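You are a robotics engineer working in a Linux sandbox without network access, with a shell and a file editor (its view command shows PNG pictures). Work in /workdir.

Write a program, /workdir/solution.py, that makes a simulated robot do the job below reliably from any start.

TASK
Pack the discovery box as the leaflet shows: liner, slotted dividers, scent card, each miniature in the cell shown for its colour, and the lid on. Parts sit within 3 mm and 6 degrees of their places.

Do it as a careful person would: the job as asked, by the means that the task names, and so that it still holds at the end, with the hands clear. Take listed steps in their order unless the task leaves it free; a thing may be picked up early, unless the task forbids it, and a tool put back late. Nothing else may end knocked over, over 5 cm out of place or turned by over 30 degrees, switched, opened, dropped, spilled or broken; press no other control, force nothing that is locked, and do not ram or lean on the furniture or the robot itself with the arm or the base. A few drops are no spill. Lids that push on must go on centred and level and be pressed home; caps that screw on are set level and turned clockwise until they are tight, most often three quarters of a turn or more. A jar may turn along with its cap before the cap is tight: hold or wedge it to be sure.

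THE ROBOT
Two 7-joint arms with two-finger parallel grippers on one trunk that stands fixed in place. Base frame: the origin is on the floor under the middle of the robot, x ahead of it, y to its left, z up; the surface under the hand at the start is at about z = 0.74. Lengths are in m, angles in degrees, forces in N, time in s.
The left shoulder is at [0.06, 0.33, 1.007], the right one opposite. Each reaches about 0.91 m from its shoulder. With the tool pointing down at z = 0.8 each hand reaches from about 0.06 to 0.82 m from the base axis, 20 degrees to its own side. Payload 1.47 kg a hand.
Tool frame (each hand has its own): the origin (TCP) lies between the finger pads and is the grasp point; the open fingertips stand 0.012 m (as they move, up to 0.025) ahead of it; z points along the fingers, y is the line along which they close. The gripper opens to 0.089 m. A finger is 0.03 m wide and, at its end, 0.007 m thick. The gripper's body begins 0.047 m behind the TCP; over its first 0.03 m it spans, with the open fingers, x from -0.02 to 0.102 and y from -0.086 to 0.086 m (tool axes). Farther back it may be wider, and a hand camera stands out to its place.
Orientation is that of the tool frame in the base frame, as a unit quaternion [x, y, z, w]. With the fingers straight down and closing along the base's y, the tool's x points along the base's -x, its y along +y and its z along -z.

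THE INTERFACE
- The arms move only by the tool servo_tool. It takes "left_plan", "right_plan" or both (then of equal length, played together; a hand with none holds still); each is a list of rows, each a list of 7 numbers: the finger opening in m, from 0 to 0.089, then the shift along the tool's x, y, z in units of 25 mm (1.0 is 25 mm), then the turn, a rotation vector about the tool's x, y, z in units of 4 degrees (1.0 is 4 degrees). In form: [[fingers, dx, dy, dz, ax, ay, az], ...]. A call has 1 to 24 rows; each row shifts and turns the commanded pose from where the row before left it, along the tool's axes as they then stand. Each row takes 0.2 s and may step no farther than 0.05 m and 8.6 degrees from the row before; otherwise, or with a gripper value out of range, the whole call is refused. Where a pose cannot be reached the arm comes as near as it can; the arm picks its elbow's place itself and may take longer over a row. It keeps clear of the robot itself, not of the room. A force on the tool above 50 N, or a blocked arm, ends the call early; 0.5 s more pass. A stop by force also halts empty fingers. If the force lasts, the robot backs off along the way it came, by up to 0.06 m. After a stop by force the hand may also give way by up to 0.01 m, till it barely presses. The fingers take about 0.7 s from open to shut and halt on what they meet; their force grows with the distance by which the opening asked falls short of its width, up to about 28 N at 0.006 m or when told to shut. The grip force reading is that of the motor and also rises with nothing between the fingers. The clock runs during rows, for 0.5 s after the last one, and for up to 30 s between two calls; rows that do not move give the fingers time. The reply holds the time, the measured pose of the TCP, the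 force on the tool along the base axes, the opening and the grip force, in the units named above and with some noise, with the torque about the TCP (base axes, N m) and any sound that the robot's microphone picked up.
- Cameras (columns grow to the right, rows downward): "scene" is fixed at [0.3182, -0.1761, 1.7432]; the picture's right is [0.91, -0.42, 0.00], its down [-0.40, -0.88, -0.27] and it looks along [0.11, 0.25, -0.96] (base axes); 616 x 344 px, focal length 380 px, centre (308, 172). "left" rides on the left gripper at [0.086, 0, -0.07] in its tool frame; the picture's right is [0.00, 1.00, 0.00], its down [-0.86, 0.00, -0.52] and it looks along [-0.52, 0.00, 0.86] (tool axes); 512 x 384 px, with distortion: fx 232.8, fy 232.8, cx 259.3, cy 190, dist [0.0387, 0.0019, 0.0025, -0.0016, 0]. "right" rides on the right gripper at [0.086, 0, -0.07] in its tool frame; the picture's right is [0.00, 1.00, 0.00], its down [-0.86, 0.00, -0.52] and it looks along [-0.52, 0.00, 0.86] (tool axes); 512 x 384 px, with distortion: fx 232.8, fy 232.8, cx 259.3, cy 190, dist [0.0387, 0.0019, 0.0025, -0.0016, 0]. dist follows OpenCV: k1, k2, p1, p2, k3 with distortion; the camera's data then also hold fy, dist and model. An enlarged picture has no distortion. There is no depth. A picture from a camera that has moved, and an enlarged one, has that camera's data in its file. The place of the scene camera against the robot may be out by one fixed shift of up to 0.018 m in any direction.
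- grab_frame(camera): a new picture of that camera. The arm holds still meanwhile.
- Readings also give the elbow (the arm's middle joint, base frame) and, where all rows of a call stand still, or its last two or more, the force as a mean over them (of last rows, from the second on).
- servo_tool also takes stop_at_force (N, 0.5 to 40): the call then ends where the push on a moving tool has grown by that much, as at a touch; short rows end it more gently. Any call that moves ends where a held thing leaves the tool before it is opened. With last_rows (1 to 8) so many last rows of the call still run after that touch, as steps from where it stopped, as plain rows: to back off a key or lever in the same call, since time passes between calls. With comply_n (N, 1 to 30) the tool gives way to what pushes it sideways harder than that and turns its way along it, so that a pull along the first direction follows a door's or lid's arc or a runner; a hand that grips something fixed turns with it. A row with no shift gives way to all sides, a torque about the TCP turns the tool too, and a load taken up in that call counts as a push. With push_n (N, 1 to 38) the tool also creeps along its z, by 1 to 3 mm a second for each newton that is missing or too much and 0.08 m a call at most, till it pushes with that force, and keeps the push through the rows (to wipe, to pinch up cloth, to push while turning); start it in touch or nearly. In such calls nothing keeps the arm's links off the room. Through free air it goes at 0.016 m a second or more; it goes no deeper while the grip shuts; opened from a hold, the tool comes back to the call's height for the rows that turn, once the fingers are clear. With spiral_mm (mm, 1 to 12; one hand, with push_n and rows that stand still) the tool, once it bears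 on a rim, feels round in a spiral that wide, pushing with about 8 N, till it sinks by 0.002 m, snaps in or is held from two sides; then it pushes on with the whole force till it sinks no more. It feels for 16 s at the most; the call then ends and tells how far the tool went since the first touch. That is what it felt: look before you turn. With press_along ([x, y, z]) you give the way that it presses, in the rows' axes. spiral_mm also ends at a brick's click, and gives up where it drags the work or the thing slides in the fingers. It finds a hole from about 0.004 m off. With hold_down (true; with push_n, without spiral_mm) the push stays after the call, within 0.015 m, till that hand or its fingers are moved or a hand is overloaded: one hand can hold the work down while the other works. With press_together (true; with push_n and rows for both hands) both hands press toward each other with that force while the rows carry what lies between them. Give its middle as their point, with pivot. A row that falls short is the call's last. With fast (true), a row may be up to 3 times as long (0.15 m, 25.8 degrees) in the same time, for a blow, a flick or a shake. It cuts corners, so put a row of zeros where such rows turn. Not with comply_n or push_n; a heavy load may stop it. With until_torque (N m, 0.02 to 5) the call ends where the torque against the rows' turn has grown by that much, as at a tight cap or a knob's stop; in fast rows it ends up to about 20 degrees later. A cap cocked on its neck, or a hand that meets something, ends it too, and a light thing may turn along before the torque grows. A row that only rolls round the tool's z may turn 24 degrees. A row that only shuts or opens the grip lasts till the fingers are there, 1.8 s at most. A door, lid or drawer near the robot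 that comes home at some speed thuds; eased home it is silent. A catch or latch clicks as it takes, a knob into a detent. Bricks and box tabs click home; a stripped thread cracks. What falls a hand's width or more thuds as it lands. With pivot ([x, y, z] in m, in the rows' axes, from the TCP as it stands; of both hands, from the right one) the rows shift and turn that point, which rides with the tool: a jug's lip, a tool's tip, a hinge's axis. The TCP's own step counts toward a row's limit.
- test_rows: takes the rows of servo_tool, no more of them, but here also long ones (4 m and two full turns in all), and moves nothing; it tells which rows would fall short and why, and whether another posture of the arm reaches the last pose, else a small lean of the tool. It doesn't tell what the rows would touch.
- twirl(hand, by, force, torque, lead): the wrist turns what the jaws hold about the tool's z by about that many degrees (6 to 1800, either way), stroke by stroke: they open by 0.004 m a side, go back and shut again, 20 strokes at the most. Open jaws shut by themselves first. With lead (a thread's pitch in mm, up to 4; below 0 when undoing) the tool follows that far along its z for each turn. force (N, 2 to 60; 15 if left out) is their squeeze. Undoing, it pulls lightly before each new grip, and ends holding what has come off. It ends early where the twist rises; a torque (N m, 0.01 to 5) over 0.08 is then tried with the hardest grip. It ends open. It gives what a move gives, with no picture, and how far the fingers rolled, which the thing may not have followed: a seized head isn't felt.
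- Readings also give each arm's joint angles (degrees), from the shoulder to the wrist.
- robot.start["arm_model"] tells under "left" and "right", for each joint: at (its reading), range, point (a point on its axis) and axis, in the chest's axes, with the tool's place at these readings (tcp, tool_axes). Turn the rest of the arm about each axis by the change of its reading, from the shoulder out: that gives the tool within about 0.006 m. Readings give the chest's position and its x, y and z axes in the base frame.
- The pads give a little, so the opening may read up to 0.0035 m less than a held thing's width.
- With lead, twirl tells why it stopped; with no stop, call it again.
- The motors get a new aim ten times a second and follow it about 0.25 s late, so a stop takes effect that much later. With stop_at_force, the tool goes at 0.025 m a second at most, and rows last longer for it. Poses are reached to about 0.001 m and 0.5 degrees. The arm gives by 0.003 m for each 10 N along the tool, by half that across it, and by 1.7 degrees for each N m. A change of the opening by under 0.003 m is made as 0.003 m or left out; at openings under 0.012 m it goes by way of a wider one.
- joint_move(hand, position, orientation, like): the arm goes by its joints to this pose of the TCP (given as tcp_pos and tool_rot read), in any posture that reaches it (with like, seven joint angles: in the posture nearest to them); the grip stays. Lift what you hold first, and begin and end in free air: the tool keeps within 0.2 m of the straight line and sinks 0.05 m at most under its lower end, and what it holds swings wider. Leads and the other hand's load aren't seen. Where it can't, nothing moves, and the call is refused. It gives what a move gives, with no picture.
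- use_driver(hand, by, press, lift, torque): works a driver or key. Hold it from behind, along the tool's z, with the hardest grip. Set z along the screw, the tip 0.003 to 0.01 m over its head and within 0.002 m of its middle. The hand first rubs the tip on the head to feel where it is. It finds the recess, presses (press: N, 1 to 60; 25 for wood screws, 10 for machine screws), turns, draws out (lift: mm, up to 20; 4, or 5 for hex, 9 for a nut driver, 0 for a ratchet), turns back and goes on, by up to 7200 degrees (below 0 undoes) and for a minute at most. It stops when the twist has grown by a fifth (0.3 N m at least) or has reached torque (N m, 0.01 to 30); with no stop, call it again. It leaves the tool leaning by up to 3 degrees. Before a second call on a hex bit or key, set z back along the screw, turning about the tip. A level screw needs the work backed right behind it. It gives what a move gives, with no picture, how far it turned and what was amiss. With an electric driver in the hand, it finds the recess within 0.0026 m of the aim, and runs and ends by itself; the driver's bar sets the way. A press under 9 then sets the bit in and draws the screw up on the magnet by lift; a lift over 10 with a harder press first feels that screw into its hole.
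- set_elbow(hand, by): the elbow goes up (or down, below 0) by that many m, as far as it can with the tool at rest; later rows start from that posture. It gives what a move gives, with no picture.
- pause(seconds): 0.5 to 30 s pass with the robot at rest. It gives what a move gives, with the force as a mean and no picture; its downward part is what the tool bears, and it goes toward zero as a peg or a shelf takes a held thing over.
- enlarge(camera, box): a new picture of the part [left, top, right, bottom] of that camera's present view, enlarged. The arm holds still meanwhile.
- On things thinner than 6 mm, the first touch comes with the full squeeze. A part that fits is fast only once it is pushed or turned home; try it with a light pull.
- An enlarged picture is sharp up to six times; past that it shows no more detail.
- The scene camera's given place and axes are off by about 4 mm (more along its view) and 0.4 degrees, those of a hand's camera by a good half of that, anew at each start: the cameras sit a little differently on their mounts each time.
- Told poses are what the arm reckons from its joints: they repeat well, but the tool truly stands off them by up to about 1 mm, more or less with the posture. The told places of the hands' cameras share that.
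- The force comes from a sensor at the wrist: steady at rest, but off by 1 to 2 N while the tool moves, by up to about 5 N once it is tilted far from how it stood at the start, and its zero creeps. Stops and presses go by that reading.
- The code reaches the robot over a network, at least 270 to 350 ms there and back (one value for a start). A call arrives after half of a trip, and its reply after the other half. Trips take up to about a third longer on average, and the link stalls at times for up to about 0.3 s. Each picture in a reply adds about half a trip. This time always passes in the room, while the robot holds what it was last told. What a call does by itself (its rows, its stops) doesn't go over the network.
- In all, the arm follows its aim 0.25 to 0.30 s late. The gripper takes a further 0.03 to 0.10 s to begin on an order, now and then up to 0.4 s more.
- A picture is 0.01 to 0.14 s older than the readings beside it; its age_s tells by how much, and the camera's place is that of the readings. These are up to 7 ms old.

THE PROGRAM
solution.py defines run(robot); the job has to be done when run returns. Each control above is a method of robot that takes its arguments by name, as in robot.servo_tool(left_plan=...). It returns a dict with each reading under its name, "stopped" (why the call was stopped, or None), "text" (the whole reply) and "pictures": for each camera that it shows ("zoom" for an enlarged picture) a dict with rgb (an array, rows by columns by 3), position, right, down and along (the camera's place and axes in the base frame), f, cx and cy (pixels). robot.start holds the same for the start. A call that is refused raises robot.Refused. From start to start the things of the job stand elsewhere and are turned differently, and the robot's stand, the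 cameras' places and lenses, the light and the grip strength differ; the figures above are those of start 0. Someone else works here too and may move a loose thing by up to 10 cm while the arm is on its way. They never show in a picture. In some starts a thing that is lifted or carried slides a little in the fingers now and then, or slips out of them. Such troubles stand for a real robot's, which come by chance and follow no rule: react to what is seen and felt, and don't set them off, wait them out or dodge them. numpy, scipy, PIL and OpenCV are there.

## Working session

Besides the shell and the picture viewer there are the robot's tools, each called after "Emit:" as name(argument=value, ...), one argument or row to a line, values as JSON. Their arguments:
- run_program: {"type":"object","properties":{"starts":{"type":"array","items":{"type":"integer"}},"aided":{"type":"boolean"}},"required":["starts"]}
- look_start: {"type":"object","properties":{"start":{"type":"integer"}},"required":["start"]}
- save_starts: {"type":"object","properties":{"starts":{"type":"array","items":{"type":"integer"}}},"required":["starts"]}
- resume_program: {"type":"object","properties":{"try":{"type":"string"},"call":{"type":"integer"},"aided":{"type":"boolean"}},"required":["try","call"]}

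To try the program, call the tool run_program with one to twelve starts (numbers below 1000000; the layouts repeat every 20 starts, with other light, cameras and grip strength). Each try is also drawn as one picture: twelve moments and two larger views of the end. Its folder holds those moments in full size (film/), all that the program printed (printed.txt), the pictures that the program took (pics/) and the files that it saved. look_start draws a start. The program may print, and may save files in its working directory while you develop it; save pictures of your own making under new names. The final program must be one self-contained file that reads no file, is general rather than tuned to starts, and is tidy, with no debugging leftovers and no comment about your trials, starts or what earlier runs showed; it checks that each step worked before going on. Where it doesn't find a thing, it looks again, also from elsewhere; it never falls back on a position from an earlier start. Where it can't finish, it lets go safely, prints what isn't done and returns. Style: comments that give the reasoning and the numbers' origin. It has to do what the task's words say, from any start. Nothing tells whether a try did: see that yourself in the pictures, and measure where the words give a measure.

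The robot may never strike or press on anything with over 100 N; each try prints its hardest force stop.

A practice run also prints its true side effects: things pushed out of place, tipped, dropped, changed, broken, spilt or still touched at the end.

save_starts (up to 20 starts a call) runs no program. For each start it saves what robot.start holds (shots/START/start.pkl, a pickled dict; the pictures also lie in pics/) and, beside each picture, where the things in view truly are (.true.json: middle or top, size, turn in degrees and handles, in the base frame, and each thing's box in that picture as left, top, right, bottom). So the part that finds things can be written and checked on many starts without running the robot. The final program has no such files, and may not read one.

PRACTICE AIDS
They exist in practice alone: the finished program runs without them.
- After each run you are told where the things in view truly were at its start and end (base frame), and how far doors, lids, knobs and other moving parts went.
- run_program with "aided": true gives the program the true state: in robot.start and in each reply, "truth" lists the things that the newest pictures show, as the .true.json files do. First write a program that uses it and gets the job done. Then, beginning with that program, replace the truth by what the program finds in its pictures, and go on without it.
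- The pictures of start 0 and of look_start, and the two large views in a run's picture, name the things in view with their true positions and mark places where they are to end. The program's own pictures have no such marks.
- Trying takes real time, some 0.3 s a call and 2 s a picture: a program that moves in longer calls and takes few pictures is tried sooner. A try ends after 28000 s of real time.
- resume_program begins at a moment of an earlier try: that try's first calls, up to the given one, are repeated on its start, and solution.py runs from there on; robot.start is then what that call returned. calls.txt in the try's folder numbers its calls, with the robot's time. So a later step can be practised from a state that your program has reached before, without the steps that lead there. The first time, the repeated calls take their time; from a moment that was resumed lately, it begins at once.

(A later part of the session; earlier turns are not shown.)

Emit:
run_program(
  starts=[305,308,310,313,314,315,316,317],
  aided=true,
)

```text
start 305: the program ran to its end; ended at 529 s after 200 calls; force stops 0; side effects: none; picture: runs/017_start305/film.png
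truly, at the start (base frame, m): discovery box middle [0.58, 0.019, 0.757], turned 0.0 degrees; grooved liner middle [0.629, 0.227, 0.761], turned 48.0 degrees; black divider middle [0.364, 0.312, 0.77], turned -99.0 degrees; yellow divider middle [0.424, 0.302, 0.77], turned -99.0 degrees; black divider middle [0.394, 0.307, 0.77], turned -99.0 degrees; yellow divider middle [0.453, 0.298, 0.77], turned -99.0 degrees; scent card middle [0.483, 0.293, 0.773], turned -99.0 degrees; red miniature middle [0.643, -0.112, 0.768], turned 61.0 degrees; orange miniature middle [0.575, -0.302, 0.768], turned 151.0 degrees; yellow miniature middle [0.374, 0.0, 0.768], turned 83.0 degrees; green miniature middle [0.708, 0.087, 0.768], turned -135.0 degrees; teal miniature middle [0.509, -0.202, 0.768], turned 170.0 degrees; blue miniature middle [0.567, -0.359, 0.768], turned 44.0 degrees; purple miniature middle [0.503, 0.146, 0.77], turned -46.0 degrees; pink miniature middle [0.388, -0.062, 0.768], turned 5.0 degrees; white miniature middle [0.484, -0.03, 0.77], turned 8.0 degrees
truly, at the end (base frame, m): discovery box middle [0.58, 0.019, 0.757], turned 0.0 degrees; grooved liner middle [0.58, 0.019, 0.766], turned -1.0 degrees; black divider middle [0.58, 0.032, 0.764], turned -1.0 degrees; yellow divider middle [0.556, 0.162, 0.743], turned -62.0 degrees; black divider middle [0.58, -0.001, 0.764], turned -1.0 degrees; yellow divider middle [0.563, 0.016, 0.764], turned 89.0 degrees; scent card middle [0.581, 0.072, 0.775], turned 179.0 degrees; red miniature middle [0.643, -0.112, 0.768], turned 61.0 degrees; orange miniature middle [0.575, -0.302, 0.768], turned 151.0 degrees; yellow miniature middle [0.374, 0.0, 0.768], turned 83.0 degrees; green miniature middle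 [0.708, 0.087, 0.768], turned -135.0 degrees; teal miniature middle [0.509, -0.202, 0.768], turned 170.0 degrees; blue miniature middle [0.567, -0.359, 0.768], turned 44.0 degrees; purple miniature middle [0.503, 0.146, 0.77], turned -46.0 degrees; pink miniature middle [0.388, -0.062, 0.768], turned 5.0 degrees; white miniature middle [0.484, -0.03, 0.77], turned 8.0 degrees
Not done: practice over. Not packed: first yellow divider, scent card, red miniature, orange miniature, yellow miniature, green miniature, teal miniature, blue miniature, purple miniature, pink miniature, white miniature, lid.

start 308: the program ran to its end; ended at 320 s after 115 calls; force stops 0; side effects: none; picture: runs/017_start308/film.png
truly, at the start (base frame, m): discovery box middle [0.609, 0.033, 0.757], turned 144.0 degrees; grooved liner middle [0.59, 0.209, 0.76], turned 151.0 degrees; black divider middle [0.336, 0.203, 0.77], turned -93.0 degrees; yellow divider middle [0.396, 0.2, 0.77], turned -93.0 degrees; black divider middle [0.366, 0.202, 0.77], turned -93.0 degrees; yellow divider middle [0.426, 0.198, 0.77], turned -93.0 degrees; scent card middle [0.456, 0.197, 0.773], turned -93.0 degrees; red miniature middle [0.599, -0.225, 0.768], turned 83.0 degrees; orange miniature middle [0.613, -0.145, 0.77], turned 7.0 degrees; yellow miniature middle [0.382, -0.171, 0.768], turned 147.0 degrees; green miniature middle [0.342, -0.007, 0.768], turned 33.0 degrees; teal miniature middle [0.646, -0.333, 0.768], turned 27.0 degrees; blue miniature middle [0.522, -0.182, 0.768], turned 41.0 degrees; purple miniature middle [0.488, 0.036, 0.77], turned 26.0 degrees; pink miniature middle [0.467, -0.075, 0.77], turned 120.0 degrees; white miniature middle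 [0.568, -0.345, 0.768], turned -71.0 degrees
truly, at the end (base frame, m): discovery box middle [0.609, 0.033, 0.757], turned 145.0 degrees; grooved liner middle [0.609, 0.034, 0.766], turned -35.0 degrees; black divider middle [0.617, 0.045, 0.764], turned -35.0 degrees; yellow divider middle [0.396, 0.2, 0.77], turned -93.0 degrees; black divider middle [0.59, 0.02, 0.784], turned -41.0 degrees; yellow divider middle [0.426, 0.199, 0.77], turned -93.0 degrees; scent card middle [0.456, 0.197, 0.773], turned -93.0 degrees; red miniature middle [0.599, -0.225, 0.768], turned 83.0 degrees; orange miniature middle [0.613, -0.145, 0.77], turned 7.0 degrees; yellow miniature middle [0.382, -0.171, 0.768], turned 147.0 degrees; green miniature middle [0.342, -0.007, 0.768], turned 33.0 degrees; teal miniature middle [0.646, -0.333, 0.768], turned 27.0 degrees; blue miniature middle [0.522, -0.182, 0.768], turned 41.0 degrees; purple miniature middle [0.488, 0.036, 0.77], turned 26.0 degrees; pink miniature middle [0.467, -0.075, 0.77], turned 120.0 degrees; white miniature middle [0.568, -0.345, 0.768], turned -71.0 degrees
Not done: practice over. Not packed: second black divider, first yellow divider, second yellow divider, scent card, red miniature, orange miniature, yellow miniature, green miniature, teal miniature, blue miniature, purple miniature, pink miniature, white miniature, lid.

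start 310: the program ran to its end; ended at 266 s after 80 calls; force stops 0; side effects: none; picture: runs/017_start310/film.png
truly, at the start (base frame, m): discovery box middle [0.512, -0.085, 0.757], turned 175.0 degrees; grooved liner middle [0.647, 0.151, 0.76], turned -83.0 degrees; black divider middle [0.408, 0.115, 0.77], turned -76.0 degrees; yellow divider middle [0.467, 0.129, 0.77], turned -76.0 degrees; black divider middle [0.437, 0.122, 0.77], turned -76.0 degrees; yellow divider middle [0.496, 0.136, 0.77], turned -76.0 degrees; scent card middle [0.525, 0.143, 0.773], turned -76.0 degrees; red miniature middle [0.671, -0.259, 0.768], turned -121.0 degrees; orange miniature middle [0.826, -0.417, 0.768], turned -124.0 degrees; yellow miniature middle [0.659, -0.035, 0.77], turned -72.0 degrees; green miniature middle [0.417, -0.219, 0.768], turned 129.0 degrees; teal miniature middle [0.495, -0.219, 0.768], turned 113.0 degrees; blue miniature middle [0.77, -0.14, 0.768], turned -170.0 degrees; purple miniature middle [0.643, -0.489, 0.768], turned 138.0 degrees; pink miniature middle [0.709, -0.151, 0.769], turned -108.0 degrees; white miniature middle [0.774, -0.333, 0.768], turned 170.0 degrees
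truly, at the end (base frame, m): discovery box middle [0.512, -0.085, 0.757], turned 175.0 degrees; grooved liner middle [0.647, 0.151, 0.76], turned -83.0 degrees; black divider middle [0.408, 0.115, 0.77], turned -76.0 degrees; yellow divider middle [0.467, 0.129, 0.77], turned -76.0 degrees; black divider middle [0.437, 0.122, 0.77], turned -76.0 degrees; yellow divider middle [0.496, 0.136, 0.77], turned -76.0 degrees; scent card middle [0.525, 0.143, 0.773], turned -76.0 degrees; red miniature middle [0.671, -0.259, 0.768], turned -121.0 degrees; orange miniature middle [0.826, -0.417, 0.768], turned -124.0 degrees; yellow miniature middle [0.659, -0.035, 0.77], turned -72.0 degrees; green miniature middle [0.417, -0.219, 0.768], turned 129.0 degrees; teal miniature middle [0.495, -0.219, 0.768], turned 113.0 degrees; blue miniature middle [0.77, -0.14, 0.768], turned -170.0 degrees; purple miniature middle [0.643, -0.489, 0.768], turned 138.0 degrees; pink miniature middle [0.709, -0.151, 0.769], turned -108.0 degrees; white miniature middle [0.774, -0.333, 0.768], turned 170.0 degrees
Trouble: the left hand did not arrive (96 mm short).
Trouble: the left hand did not arrive (81 mm short).
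Not done: the left hand did not arrive (103 mm short). Not packed: liner, first black divider, second black divider, first yellow divider, second yellow divider, scent card, red miniature, orange miniature, yellow miniature, green miniature, teal miniature, blue miniature, purple miniature, pink miniature, white miniature, lid.

start 313: the program ran to its end; ended at 276 s after 92 calls; force stops 0; side effects: none; picture: runs/017_start313/film.png
truly, at the start (base frame, m): discovery box middle [0.518, -0.03, 0.757], turned -24.0 degrees; grooved liner middle [0.559, 0.255, 0.76], turned -72.0 degrees; black divider middle [0.316, 0.278, 0.77], turned -100.0 degrees; yellow divider middle [0.375, 0.268, 0.77], turned -100.0 degrees; black divider middle [0.346, 0.273, 0.77], turned -100.0 degrees; yellow divider middle [0.405, 0.262, 0.77], turned -100.0 degrees; scent card middle [0.434, 0.257, 0.773], turned -100.0 degrees; red miniature middle [0.505, -0.29, 0.768], turned 73.0 degrees; orange miniature middle [0.356, -0.344, 0.768], turned -53.0 degrees; yellow miniature middle [0.396, 0.009, 0.769], turned 41.0 degrees; green miniature middle [0.657, 0.128, 0.768], turned -62.0 degrees; teal miniature middle [0.586, -0.282, 0.768], turned -104.0 degrees; blue miniature middle [0.581, -0.42, 0.768], turned 151.0 degrees; purple miniature middle [0.407, 0.084, 0.77], turned 75.0 degrees; pink miniature middle [0.675, -0.296, 0.768], turned -24.0 degrees; white miniature middle [0.546, -0.195, 0.768], turned -168.0 degrees
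truly, at the end (base frame, m): discovery box middle [0.518, -0.03, 0.757], turned -24.0 degrees; grooved liner middle [0.519, -0.03, 0.766], turned -23.0 degrees; black divider middle [0.524, -0.018, 0.764], turned -23.0 degrees; yellow divider middle [0.375, 0.268, 0.77], turned -100.0 degrees; black divider middle [0.346, 0.273, 0.77], turned -100.0 degrees; yellow divider middle [0.405, 0.262, 0.77], turned -100.0 degrees; scent card middle [0.434, 0.257, 0.773], turned -100.0 degrees; red miniature middle [0.505, -0.29, 0.768], turned 73.0 degrees; orange miniature middle [0.356, -0.344, 0.768], turned -53.0 degrees; yellow miniature middle [0.396, 0.009, 0.769], turned 41.0 degrees; green miniature middle [0.657, 0.128, 0.768], turned -62.0 degrees; teal miniature middle [0.586, -0.282, 0.768], turned -104.0 degrees; blue miniature middle [0.581, -0.42, 0.768], turned 151.0 degrees; purple miniature middle [0.407, 0.084, 0.77], turned 75.0 degrees; pink miniature middle [0.675, -0.296, 0.768], turned -24.0 degrees; white miniature middle [0.546, -0.195, 0.768], turned -168.0 degrees
Not done: practice over. Not packed: first black divider, second black divider, first yellow divider, second yellow divider, scent card, red miniature, orange miniature, yellow miniature, green miniature, teal miniature, blue miniature, purple miniature, pink miniature, white miniature, lid.

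start 314: the program ran to its end; ended at 363 s after 128 calls; force stops 0; side effects: none; picture: runs/017_start314/film.png
truly, at the start (base frame, m): discovery box middle [0.539, 0.049, 0.757], turned -120.0 degrees; grooved liner middle [0.618, 0.267, 0.76], turned 82.0 degrees; black divider middle [0.392, 0.276, 0.77], turned -117.0 degrees; yellow divider middle [0.446, 0.249, 0.77], turned -117.0 degrees; black divider middle [0.419, 0.263, 0.77], turned -117.0 degrees; yellow divider middle [0.472, 0.235, 0.77], turned -117.0 degrees; scent card middle [0.499, 0.222, 0.773], turned -117.0 degrees; red miniature middle [0.583, -0.123, 0.768], turned -63.0 degrees; orange miniature middle [0.496, -0.209, 0.768], turned -19.0 degrees; yellow miniature middle [0.373, 0.12, 0.768], turned -54.0 degrees; green miniature middle [0.561, -0.178, 0.768], turned -173.0 degrees; teal miniature middle [0.343, -0.282, 0.768], turned 34.0 degrees; blue miniature middle [0.712, -0.269, 0.768], turned 157.0 degrees; purple miniature middle [0.341, 0.052, 0.768], turned 64.0 degrees; pink miniature middle [0.615, -0.196, 0.768], turned 76.0 degrees; white miniature middle [0.66, -0.397, 0.768], turned -156.0 degrees
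truly, at the end (base frame, m): discovery box middle [0.539, 0.049, 0.757], turned -120.0 degrees; grooved liner middle [0.539, 0.049, 0.766], turned 60.0 degrees; black divider middle [0.429, 0.22, 0.78], turned -117.0 degrees; yellow divider middle [0.446, 0.249, 0.77], turned -117.0 degrees; black divider middle [0.469, 0.144, 0.758], turned 161.0 degrees; yellow divider middle [0.472, 0.235, 0.77], turned -117.0 degrees; scent card middle [0.499, 0.222, 0.773], turned -117.0 degrees; red miniature middle [0.583, -0.123, 0.768], turned -63.0 degrees; orange miniature middle [0.496, -0.209, 0.768], turned -19.0 degrees; yellow miniature middle [0.373, 0.12, 0.768], turned -54.0 degrees; green miniature middle [0.561, -0.178, 0.768], turned -173.0 degrees; teal miniature middle [0.343, -0.282, 0.768], turned 34.0 degrees; blue miniature middle [0.712, -0.269, 0.768], turned 157.0 degrees; purple miniature middle [0.341, 0.052, 0.768], turned 64.0 degrees; pink miniature middle [0.615, -0.196, 0.768], turned 76.0 degrees; white miniature middle [0.66, -0.397, 0.768], turned -156.0 degrees
Not done: the fingers missed the first yellow divider. Not packed: first black divider, second black divider, first yellow divider, second yellow divider, scent card, red miniature, orange miniature, yellow miniature, green miniature, teal miniature, blue miniature, purple miniature, pink miniature, white miniature, lid.

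start 315: the program ran to its end; ended at 371 s after 122 calls; force stops 0; side effects: none; picture: runs/017_start315/film.png
truly, at the start (base frame, m): discovery box middle [0.534, -0.142, 0.757], turned 158.0 degrees; grooved liner middle [0.692, 0.238, 0.76], turned 95.0 degrees; black divider middle [0.369, 0.231, 0.77], turned -96.0 degrees; yellow divider middle [0.429, 0.225, 0.77], turned -96.0 degrees; black divider middle [0.399, 0.228, 0.77], turned -96.0 degrees; yellow divider middle [0.459, 0.221, 0.77], turned -96.0 degrees; scent card middle [0.488, 0.218, 0.773], turned -96.0 degrees; red miniature middle [0.485, 0.035, 0.77], turned 132.0 degrees; orange miniature middle [0.567, -0.474, 0.768], turned 99.0 degrees; yellow miniature middle [0.574, -0.292, 0.768], turned 63.0 degrees; green miniature middle [0.543, -0.409, 0.768], turned 82.0 degrees; teal miniature middle [0.332, -0.06, 0.768], turned 117.0 degrees; blue miniature middle [0.356, -0.134, 0.768], turned -27.0 degrees; purple miniature middle [0.468, -0.321, 0.768], turned 76.0 degrees; pink miniature middle [0.385, 0.087, 0.768], turned 169.0 degrees; white miniature middle [0.744, -0.352, 0.768], turned 144.0 degrees
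truly, at the end (base frame, m): discovery box middle [0.534, -0.142, 0.757], turned 158.0 degrees; grooved liner middle [0.535, -0.142, 0.766], turned -21.0 degrees; black divider middle [0.54, -0.129, 0.764], turned -21.0 degrees; yellow divider middle [0.428, 0.225, 0.77], turned -96.0 degrees; black divider middle [0.506, -0.149, 0.773], turned -23.0 degrees; yellow divider middle [0.458, 0.222, 0.77], turned -96.0 degrees; scent card middle [0.488, 0.219, 0.773], turned -96.0 degrees; red miniature middle [0.485, 0.035, 0.77], turned 132.0 degrees; orange miniature middle [0.567, -0.474, 0.768], turned 99.0 degrees; yellow miniature middle [0.574, -0.292, 0.768], turned 63.0 degrees; green miniature middle [0.543, -0.409, 0.768], turned 82.0 degrees; teal miniature middle [0.332, -0.06, 0.768], turned 117.0 degrees; blue miniature middle [0.356, -0.134, 0.768], turned -27.0 degrees; purple miniature middle [0.468, -0.321, 0.768], turned 76.0 degrees; pink miniature middle [0.385, 0.087, 0.768], turned 169.0 degrees; white miniature middle [0.744, -0.352, 0.768], turned 144.0 degrees
Not done: practice over. Not packed: second black divider, first yellow divider, second yellow divider, scent card, red miniature, orange miniature, yellow miniature, green miniature, teal miniature, blue miniature, purple miniature, pink miniature, white miniature, lid.

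start 316: the program ran to its end; ended at 497 s after 194 calls; force stops 0; side effects: none; picture: runs/017_start316/film.png
truly, at the start (base frame, m): discovery box middle [0.494, -0.008, 0.757], turned 112.0 degrees; grooved liner middle [0.653, 0.211, 0.76], turned -174.0 degrees; black divider middle [0.44, 0.189, 0.77], turned -85.0 degrees; yellow divider middle [0.5, 0.194, 0.77], turned -85.0 degrees; black divider middle [0.47, 0.192, 0.77], turned -85.0 degrees; yellow divider middle [0.53, 0.197, 0.77], turned -85.0 degrees; scent card middle [0.56, 0.2, 0.773], turned -85.0 degrees; red miniature middle [0.606, -0.293, 0.768], turned 67.0 degrees; orange miniature middle [0.701, -0.356, 0.768], turned 1.0 degrees; yellow miniature middle [0.646, 0.085, 0.768], turned 54.0 degrees; green miniature middle [0.568, -0.131, 0.77], turned -8.0 degrees; teal miniature middle [0.581, -0.455, 0.768], turned 137.0 degrees; blue miniature middle [0.607, -0.038, 0.77], turned -170.0 degrees; purple miniature middle [0.404, -0.381, 0.768], turned 106.0 degrees; pink miniature middle [0.761, -0.371, 0.768], turned 123.0 degrees; white miniature middle [0.545, -0.317, 0.768], turned 97.0 degrees
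truly, at the end (base frame, m): discovery box middle [0.495, -0.008, 0.757], turned 112.0 degrees; grooved liner middle [0.496, -0.009, 0.766], turned -68.0 degrees; black divider middle [0.509, -0.004, 0.764], turned -68.0 degrees; yellow divider middle [0.5, -0.026, 0.764], turned 22.0 degrees; black divider middle [0.472, 0.175, 0.776], turned -86.0 degrees; yellow divider middle [0.488, 0.005, 0.764], turned 22.0 degrees; scent card middle [0.542, 0.017, 0.776], turned -68.0 degrees; red miniature middle [0.606, -0.293, 0.768], turned 67.0 degrees; orange miniature middle [0.701, -0.356, 0.768], turned 1.0 degrees; yellow miniature middle [0.646, 0.085, 0.768], turned 54.0 degrees; green miniature middle [0.568, -0.131, 0.77], turned -8.0 degrees; teal miniature middle [0.581, -0.455, 0.768], turned 137.0 degrees; blue miniature middle [0.607, -0.038, 0.77], turned -170.0 degrees; purple miniature middle [0.404, -0.381, 0.768], turned 106.0 degrees; pink miniature middle [0.761, -0.371, 0.768], turned 123.0 degrees; white miniature middle [0.545, -0.317, 0.768], turned 97.0 degrees
Not done: practice over. Not packed: second black divider, scent card, red miniature, orange miniature, yellow miniature, green miniature, teal miniature, blue miniature, purple miniature, pink miniature, white miniature, lid.

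start 317: the program ran to its end; ended at 355 s after 125 calls; force stops 0; side effects: none; picture: runs/017_start317/film.png
truly, at the start (base frame, m): discovery box middle [0.522, 0.139, 0.757], turned 9.0 degrees; grooved liner middle [0.593, 0.313, 0.76], turned 173.0 degrees; black divider middle [0.378, 0.328, 0.77], turned -86.0 degrees; yellow divider middle [0.438, 0.331, 0.77], turned -86.0 degrees; black divider middle [0.408, 0.329, 0.77], turned -86.0 degrees; yellow divider middle [0.467, 0.333, 0.77], turned -86.0 degrees; scent card middle [0.497, 0.335, 0.773], turned -86.0 degrees; red miniature middle [0.627, -0.197, 0.768], turned 153.0 degrees; orange miniature middle [0.701, 0.14, 0.768], turned -78.0 degrees; yellow miniature middle [0.365, 0.171, 0.768], turned -40.0 degrees; green miniature middle [0.594, -0.037, 0.77], turned -74.0 degrees; teal miniature middle [0.586, -0.325, 0.768], turned 91.0 degrees; blue miniature middle [0.415, -0.261, 0.768], turned 77.0 degrees; purple miniature middle [0.406, -0.316, 0.768], turned 103.0 degrees; pink miniature middle [0.674, -0.063, 0.768], turned -3.0 degrees; white miniature middle [0.531, -0.305, 0.768], turned -130.0 degrees
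truly, at the end (base frame, m): discovery box middle [0.522, 0.139, 0.757], turned 9.0 degrees; grooved liner middle [0.523, 0.139, 0.766], turned 10.0 degrees; black divider middle [0.521, 0.152, 0.764], turned 10.0 degrees; yellow divider middle [0.438, 0.331, 0.77], turned -87.0 degrees; black divider middle [0.528, 0.12, 0.783], turned 10.0 degrees; yellow divider middle [0.468, 0.333, 0.77], turned -87.0 degrees; scent card middle [0.498, 0.335, 0.773], turned -87.0 degrees; red miniature middle [0.627, -0.197, 0.768], turned 153.0 degrees; orange miniature middle [0.701, 0.14, 0.768], turned -78.0 degrees; yellow miniature middle [0.365, 0.171, 0.768], turned -40.0 degrees; green miniature middle [0.594, -0.037, 0.77], turned -74.0 degrees; teal miniature middle [0.586, -0.325, 0.768], turned 91.0 degrees; blue miniature middle [0.415, -0.261, 0.768], turned 77.0 degrees; purple miniature middle [0.406, -0.316, 0.768], turned 103.0 degrees; pink miniature middle [0.674, -0.063, 0.768], turned -3.0 degrees; white miniature middle [0.531, -0.305, 0.768], turned -130.0 degrees
Not done: practice over. Not packed: second black divider, first yellow divider, second yellow divider, scent card, red miniature, orange miniature, yellow miniature, green miniature, teal miniature, blue miniature, purple miniature, pink miniature, white miniature, lid.
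```

```bash
cd /workdir && ls && wc -l src/*.py && cat build.sh && cat runs/017_start310/log.txt | cut -c1-220 | head -80
```

```text
__pycache__
build.sh
dev.py
drop.py
drop2.py
e_left.npy
e_right.npy
exp1.py
exp2.py
exp3.py
lg.py
lib0.py
m1.py
m2.py
m3.py
meas.py
mont.py
mt.py
old
pics
runs
shots
solution.py
src
start0
sv
t1.py
t10.py
t11.py
t12.py
t13.py
t14.py
t15.py
t16.py
t17.py
t18.py
t19.py
t2.py
t20.py
t21.py
t22.py
t3.py
t4.py
t5.py
t6.py
t7.py
t8.py
t9.py
tools.py
v
  121 src/a_geom.py
  401 src/b_shapes.py
  379 src/c_vision.py
  223 src/d_arm.py
  101 src/dev_hooks.py
  718 src/e_job.py
 1943 total
#!/bin/bash
cd /workdir
if [ "$1" = final ]; then cat src/[a-z]_*.py > solution.py; else cat src/[a-z]_*.py src/dev_hooks.py $1 > solution.py; fi
python3 -m py_compile solution.py && wc -l solution.py
overview  c4
   spot Leaflet  0.92 [816.0 -64.0 740.0 yaw -90.0 tilt 0.0]
   spot Lid  0.87 [494.0 -346.0 740.0 yaw 64.0 tilt 0.0]
   spot Box  0.93 [514.0 -82.0 740.0 yaw 84.0 tilt 0.0]
   spot Rack  0.95 [468.0 128.0 740.0 yaw -76.0 tilt 0.0]
   spot Liner  0.92 [644.0 150.0 740.0 yaw 4.0 tilt 0.0]
   spot Miniature red 0.80 [672.0 -258.0 740.0 yaw -0.0 tilt 0.0]
   spot Miniature orange 0.94 [826.0 -416.0 740.0 yaw -0.0 tilt 0.0]
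   spot Miniature yellow 0.58 [660.0 -36.0 740.0 yaw -0.0 tilt 0.0]
   spot Miniature green 0.86 [416.0 -218.0 740.0 yaw -0.0 tilt 0.0]
   spot Miniature teal 0.75 [494.0 -218.0 740.0 yaw -0.0 tilt 0.0]
   spot Miniature blue 0.95 [770.0 -138.0 740.0 yaw -0.0 tilt 0.0]
   spot Miniature purple 0.95 [642.0 -486.0 740.0 yaw -0.0 tilt 0.0]
   spot Miniature pink 0.98 [708.0 -148.0 740.0 yaw -0.0 tilt 0.0]
   spot Miniature white 0.95 [774.0 -330.0 740.0 yaw -0.0 tilt 0.0]
read_leaflet c17
   fit001 Leaflet m=1.00 n=106 [814.0 -67.3 741.8 yaw -89.2 tilt 0.1] d=[2.9, -0.67, 0.93, -0.03, -0.08, 0.76] 
calibrate right c19 j=[17, 21, 4, 126, -151, 45, 163] [662.1 -166.4 884.0 yaw -179.8 tilt 75.0]
locate lid  c19
   spot Lid  0.99 [492.5 -347.5 740.0 yaw 66.0 tilt 0.0]
   fit002 Lid m=1.00 n=256 [493.2 -346.8 739.2 yaw 156.0 tilt 0.5] d=[-0.33, -0.91, -1.85, 0.09, 0.54, 0.02] 
   fit003 Lid m=0.95 n=261 [493.9 -347.4 740.5 yaw 156.0 tilt 0.1] d=[-0.99, 0.27, 1.38, -0.2, -0.58, -0.05] mount 5 [0.98, -0.14, -2.34]
calibrate left c34 j=[2, -40, -11, 135, -7, 84, -6] [331.4 400.8 1061.2 yaw 179.8 tilt 0.3]
locate liner  c34
   joint_move [-14.0, -39.5, -0.3, 135.7, -0.3, 83.8, -14.5] [0.3301, -0.4004, 1.0599] c36
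   spot Liner  0.71 [648.5 150.5 740.0 yaw 6.0 tilt 0.0]
   fit004 Liner m=1.00 n=226 [642.9 150.4 736.7 yaw -83.5 tilt 0.3] d=[-0.44, -5.57, -4.3, 0.22, 0.17, 0.46] 
   fit005 Liner m=0.82 n=224 [644.2 151.7 738.0 yaw -83.6 tilt 0.1] d=[-1.16, 1.44, 1.31, -0.31, -0.09, -0.02] mount 5 [-1.27, -0.56, -2.29]
locate box  c49
>> Trouble: the left hand did not arrive (96 mm short).
calibrate left c52 j=[27, 66, 52, 28, 133, -95, -130] [503.2 2.6 933.8 yaw -180.0 tilt 0.3]
locate liner  c52
   joint_move [-14.7, -39.7, 0.1, 135.8, 0.1, 83.8, -14.5] [0.3298, 0.4002, 1.0604] c54
   spot Liner  0.72 [649.4 150.9 740.0 yaw -83.5 tilt 0.0]
   fit006 Liner m=1.00 n=226 [642.7 150.3 736.4 yaw -83.6 tilt 0.3] d=[-0.21, -6.71, -4.61, 0.17, 0.19, -0.03] 
   fit007 Liner m=0.75 n=224 [644.4 151.8 741.7 yaw -83.6 tilt 0.2] d=[-1.28, 1.88, 5.29, 0.01, -0.16, 0.01] mount 5 [-1.41, 1.33, -5.53]
locate box  c67
>> Trouble: the left hand did not arrive (81 mm short).
calibrate left c70 j=[28, 67, 53, 26, 132, -96, -106] [505.3 2.9 931.2 yaw -154.5 tilt 0.3]
locate liner  c70
>> Not done: the left hand did not arrive (103 mm short). Not packed: liner, first black divider, second black divider, first yellow divider, second yellow divider, scent card, red miniature, orange miniature, yellow min
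   joint_move [-14.8, -39.7, 0.2, 135.8, 0.1, 83.8, -14.7] [0.3293, 0.4, 1.0598] c76
real 209s cpu 21s
```

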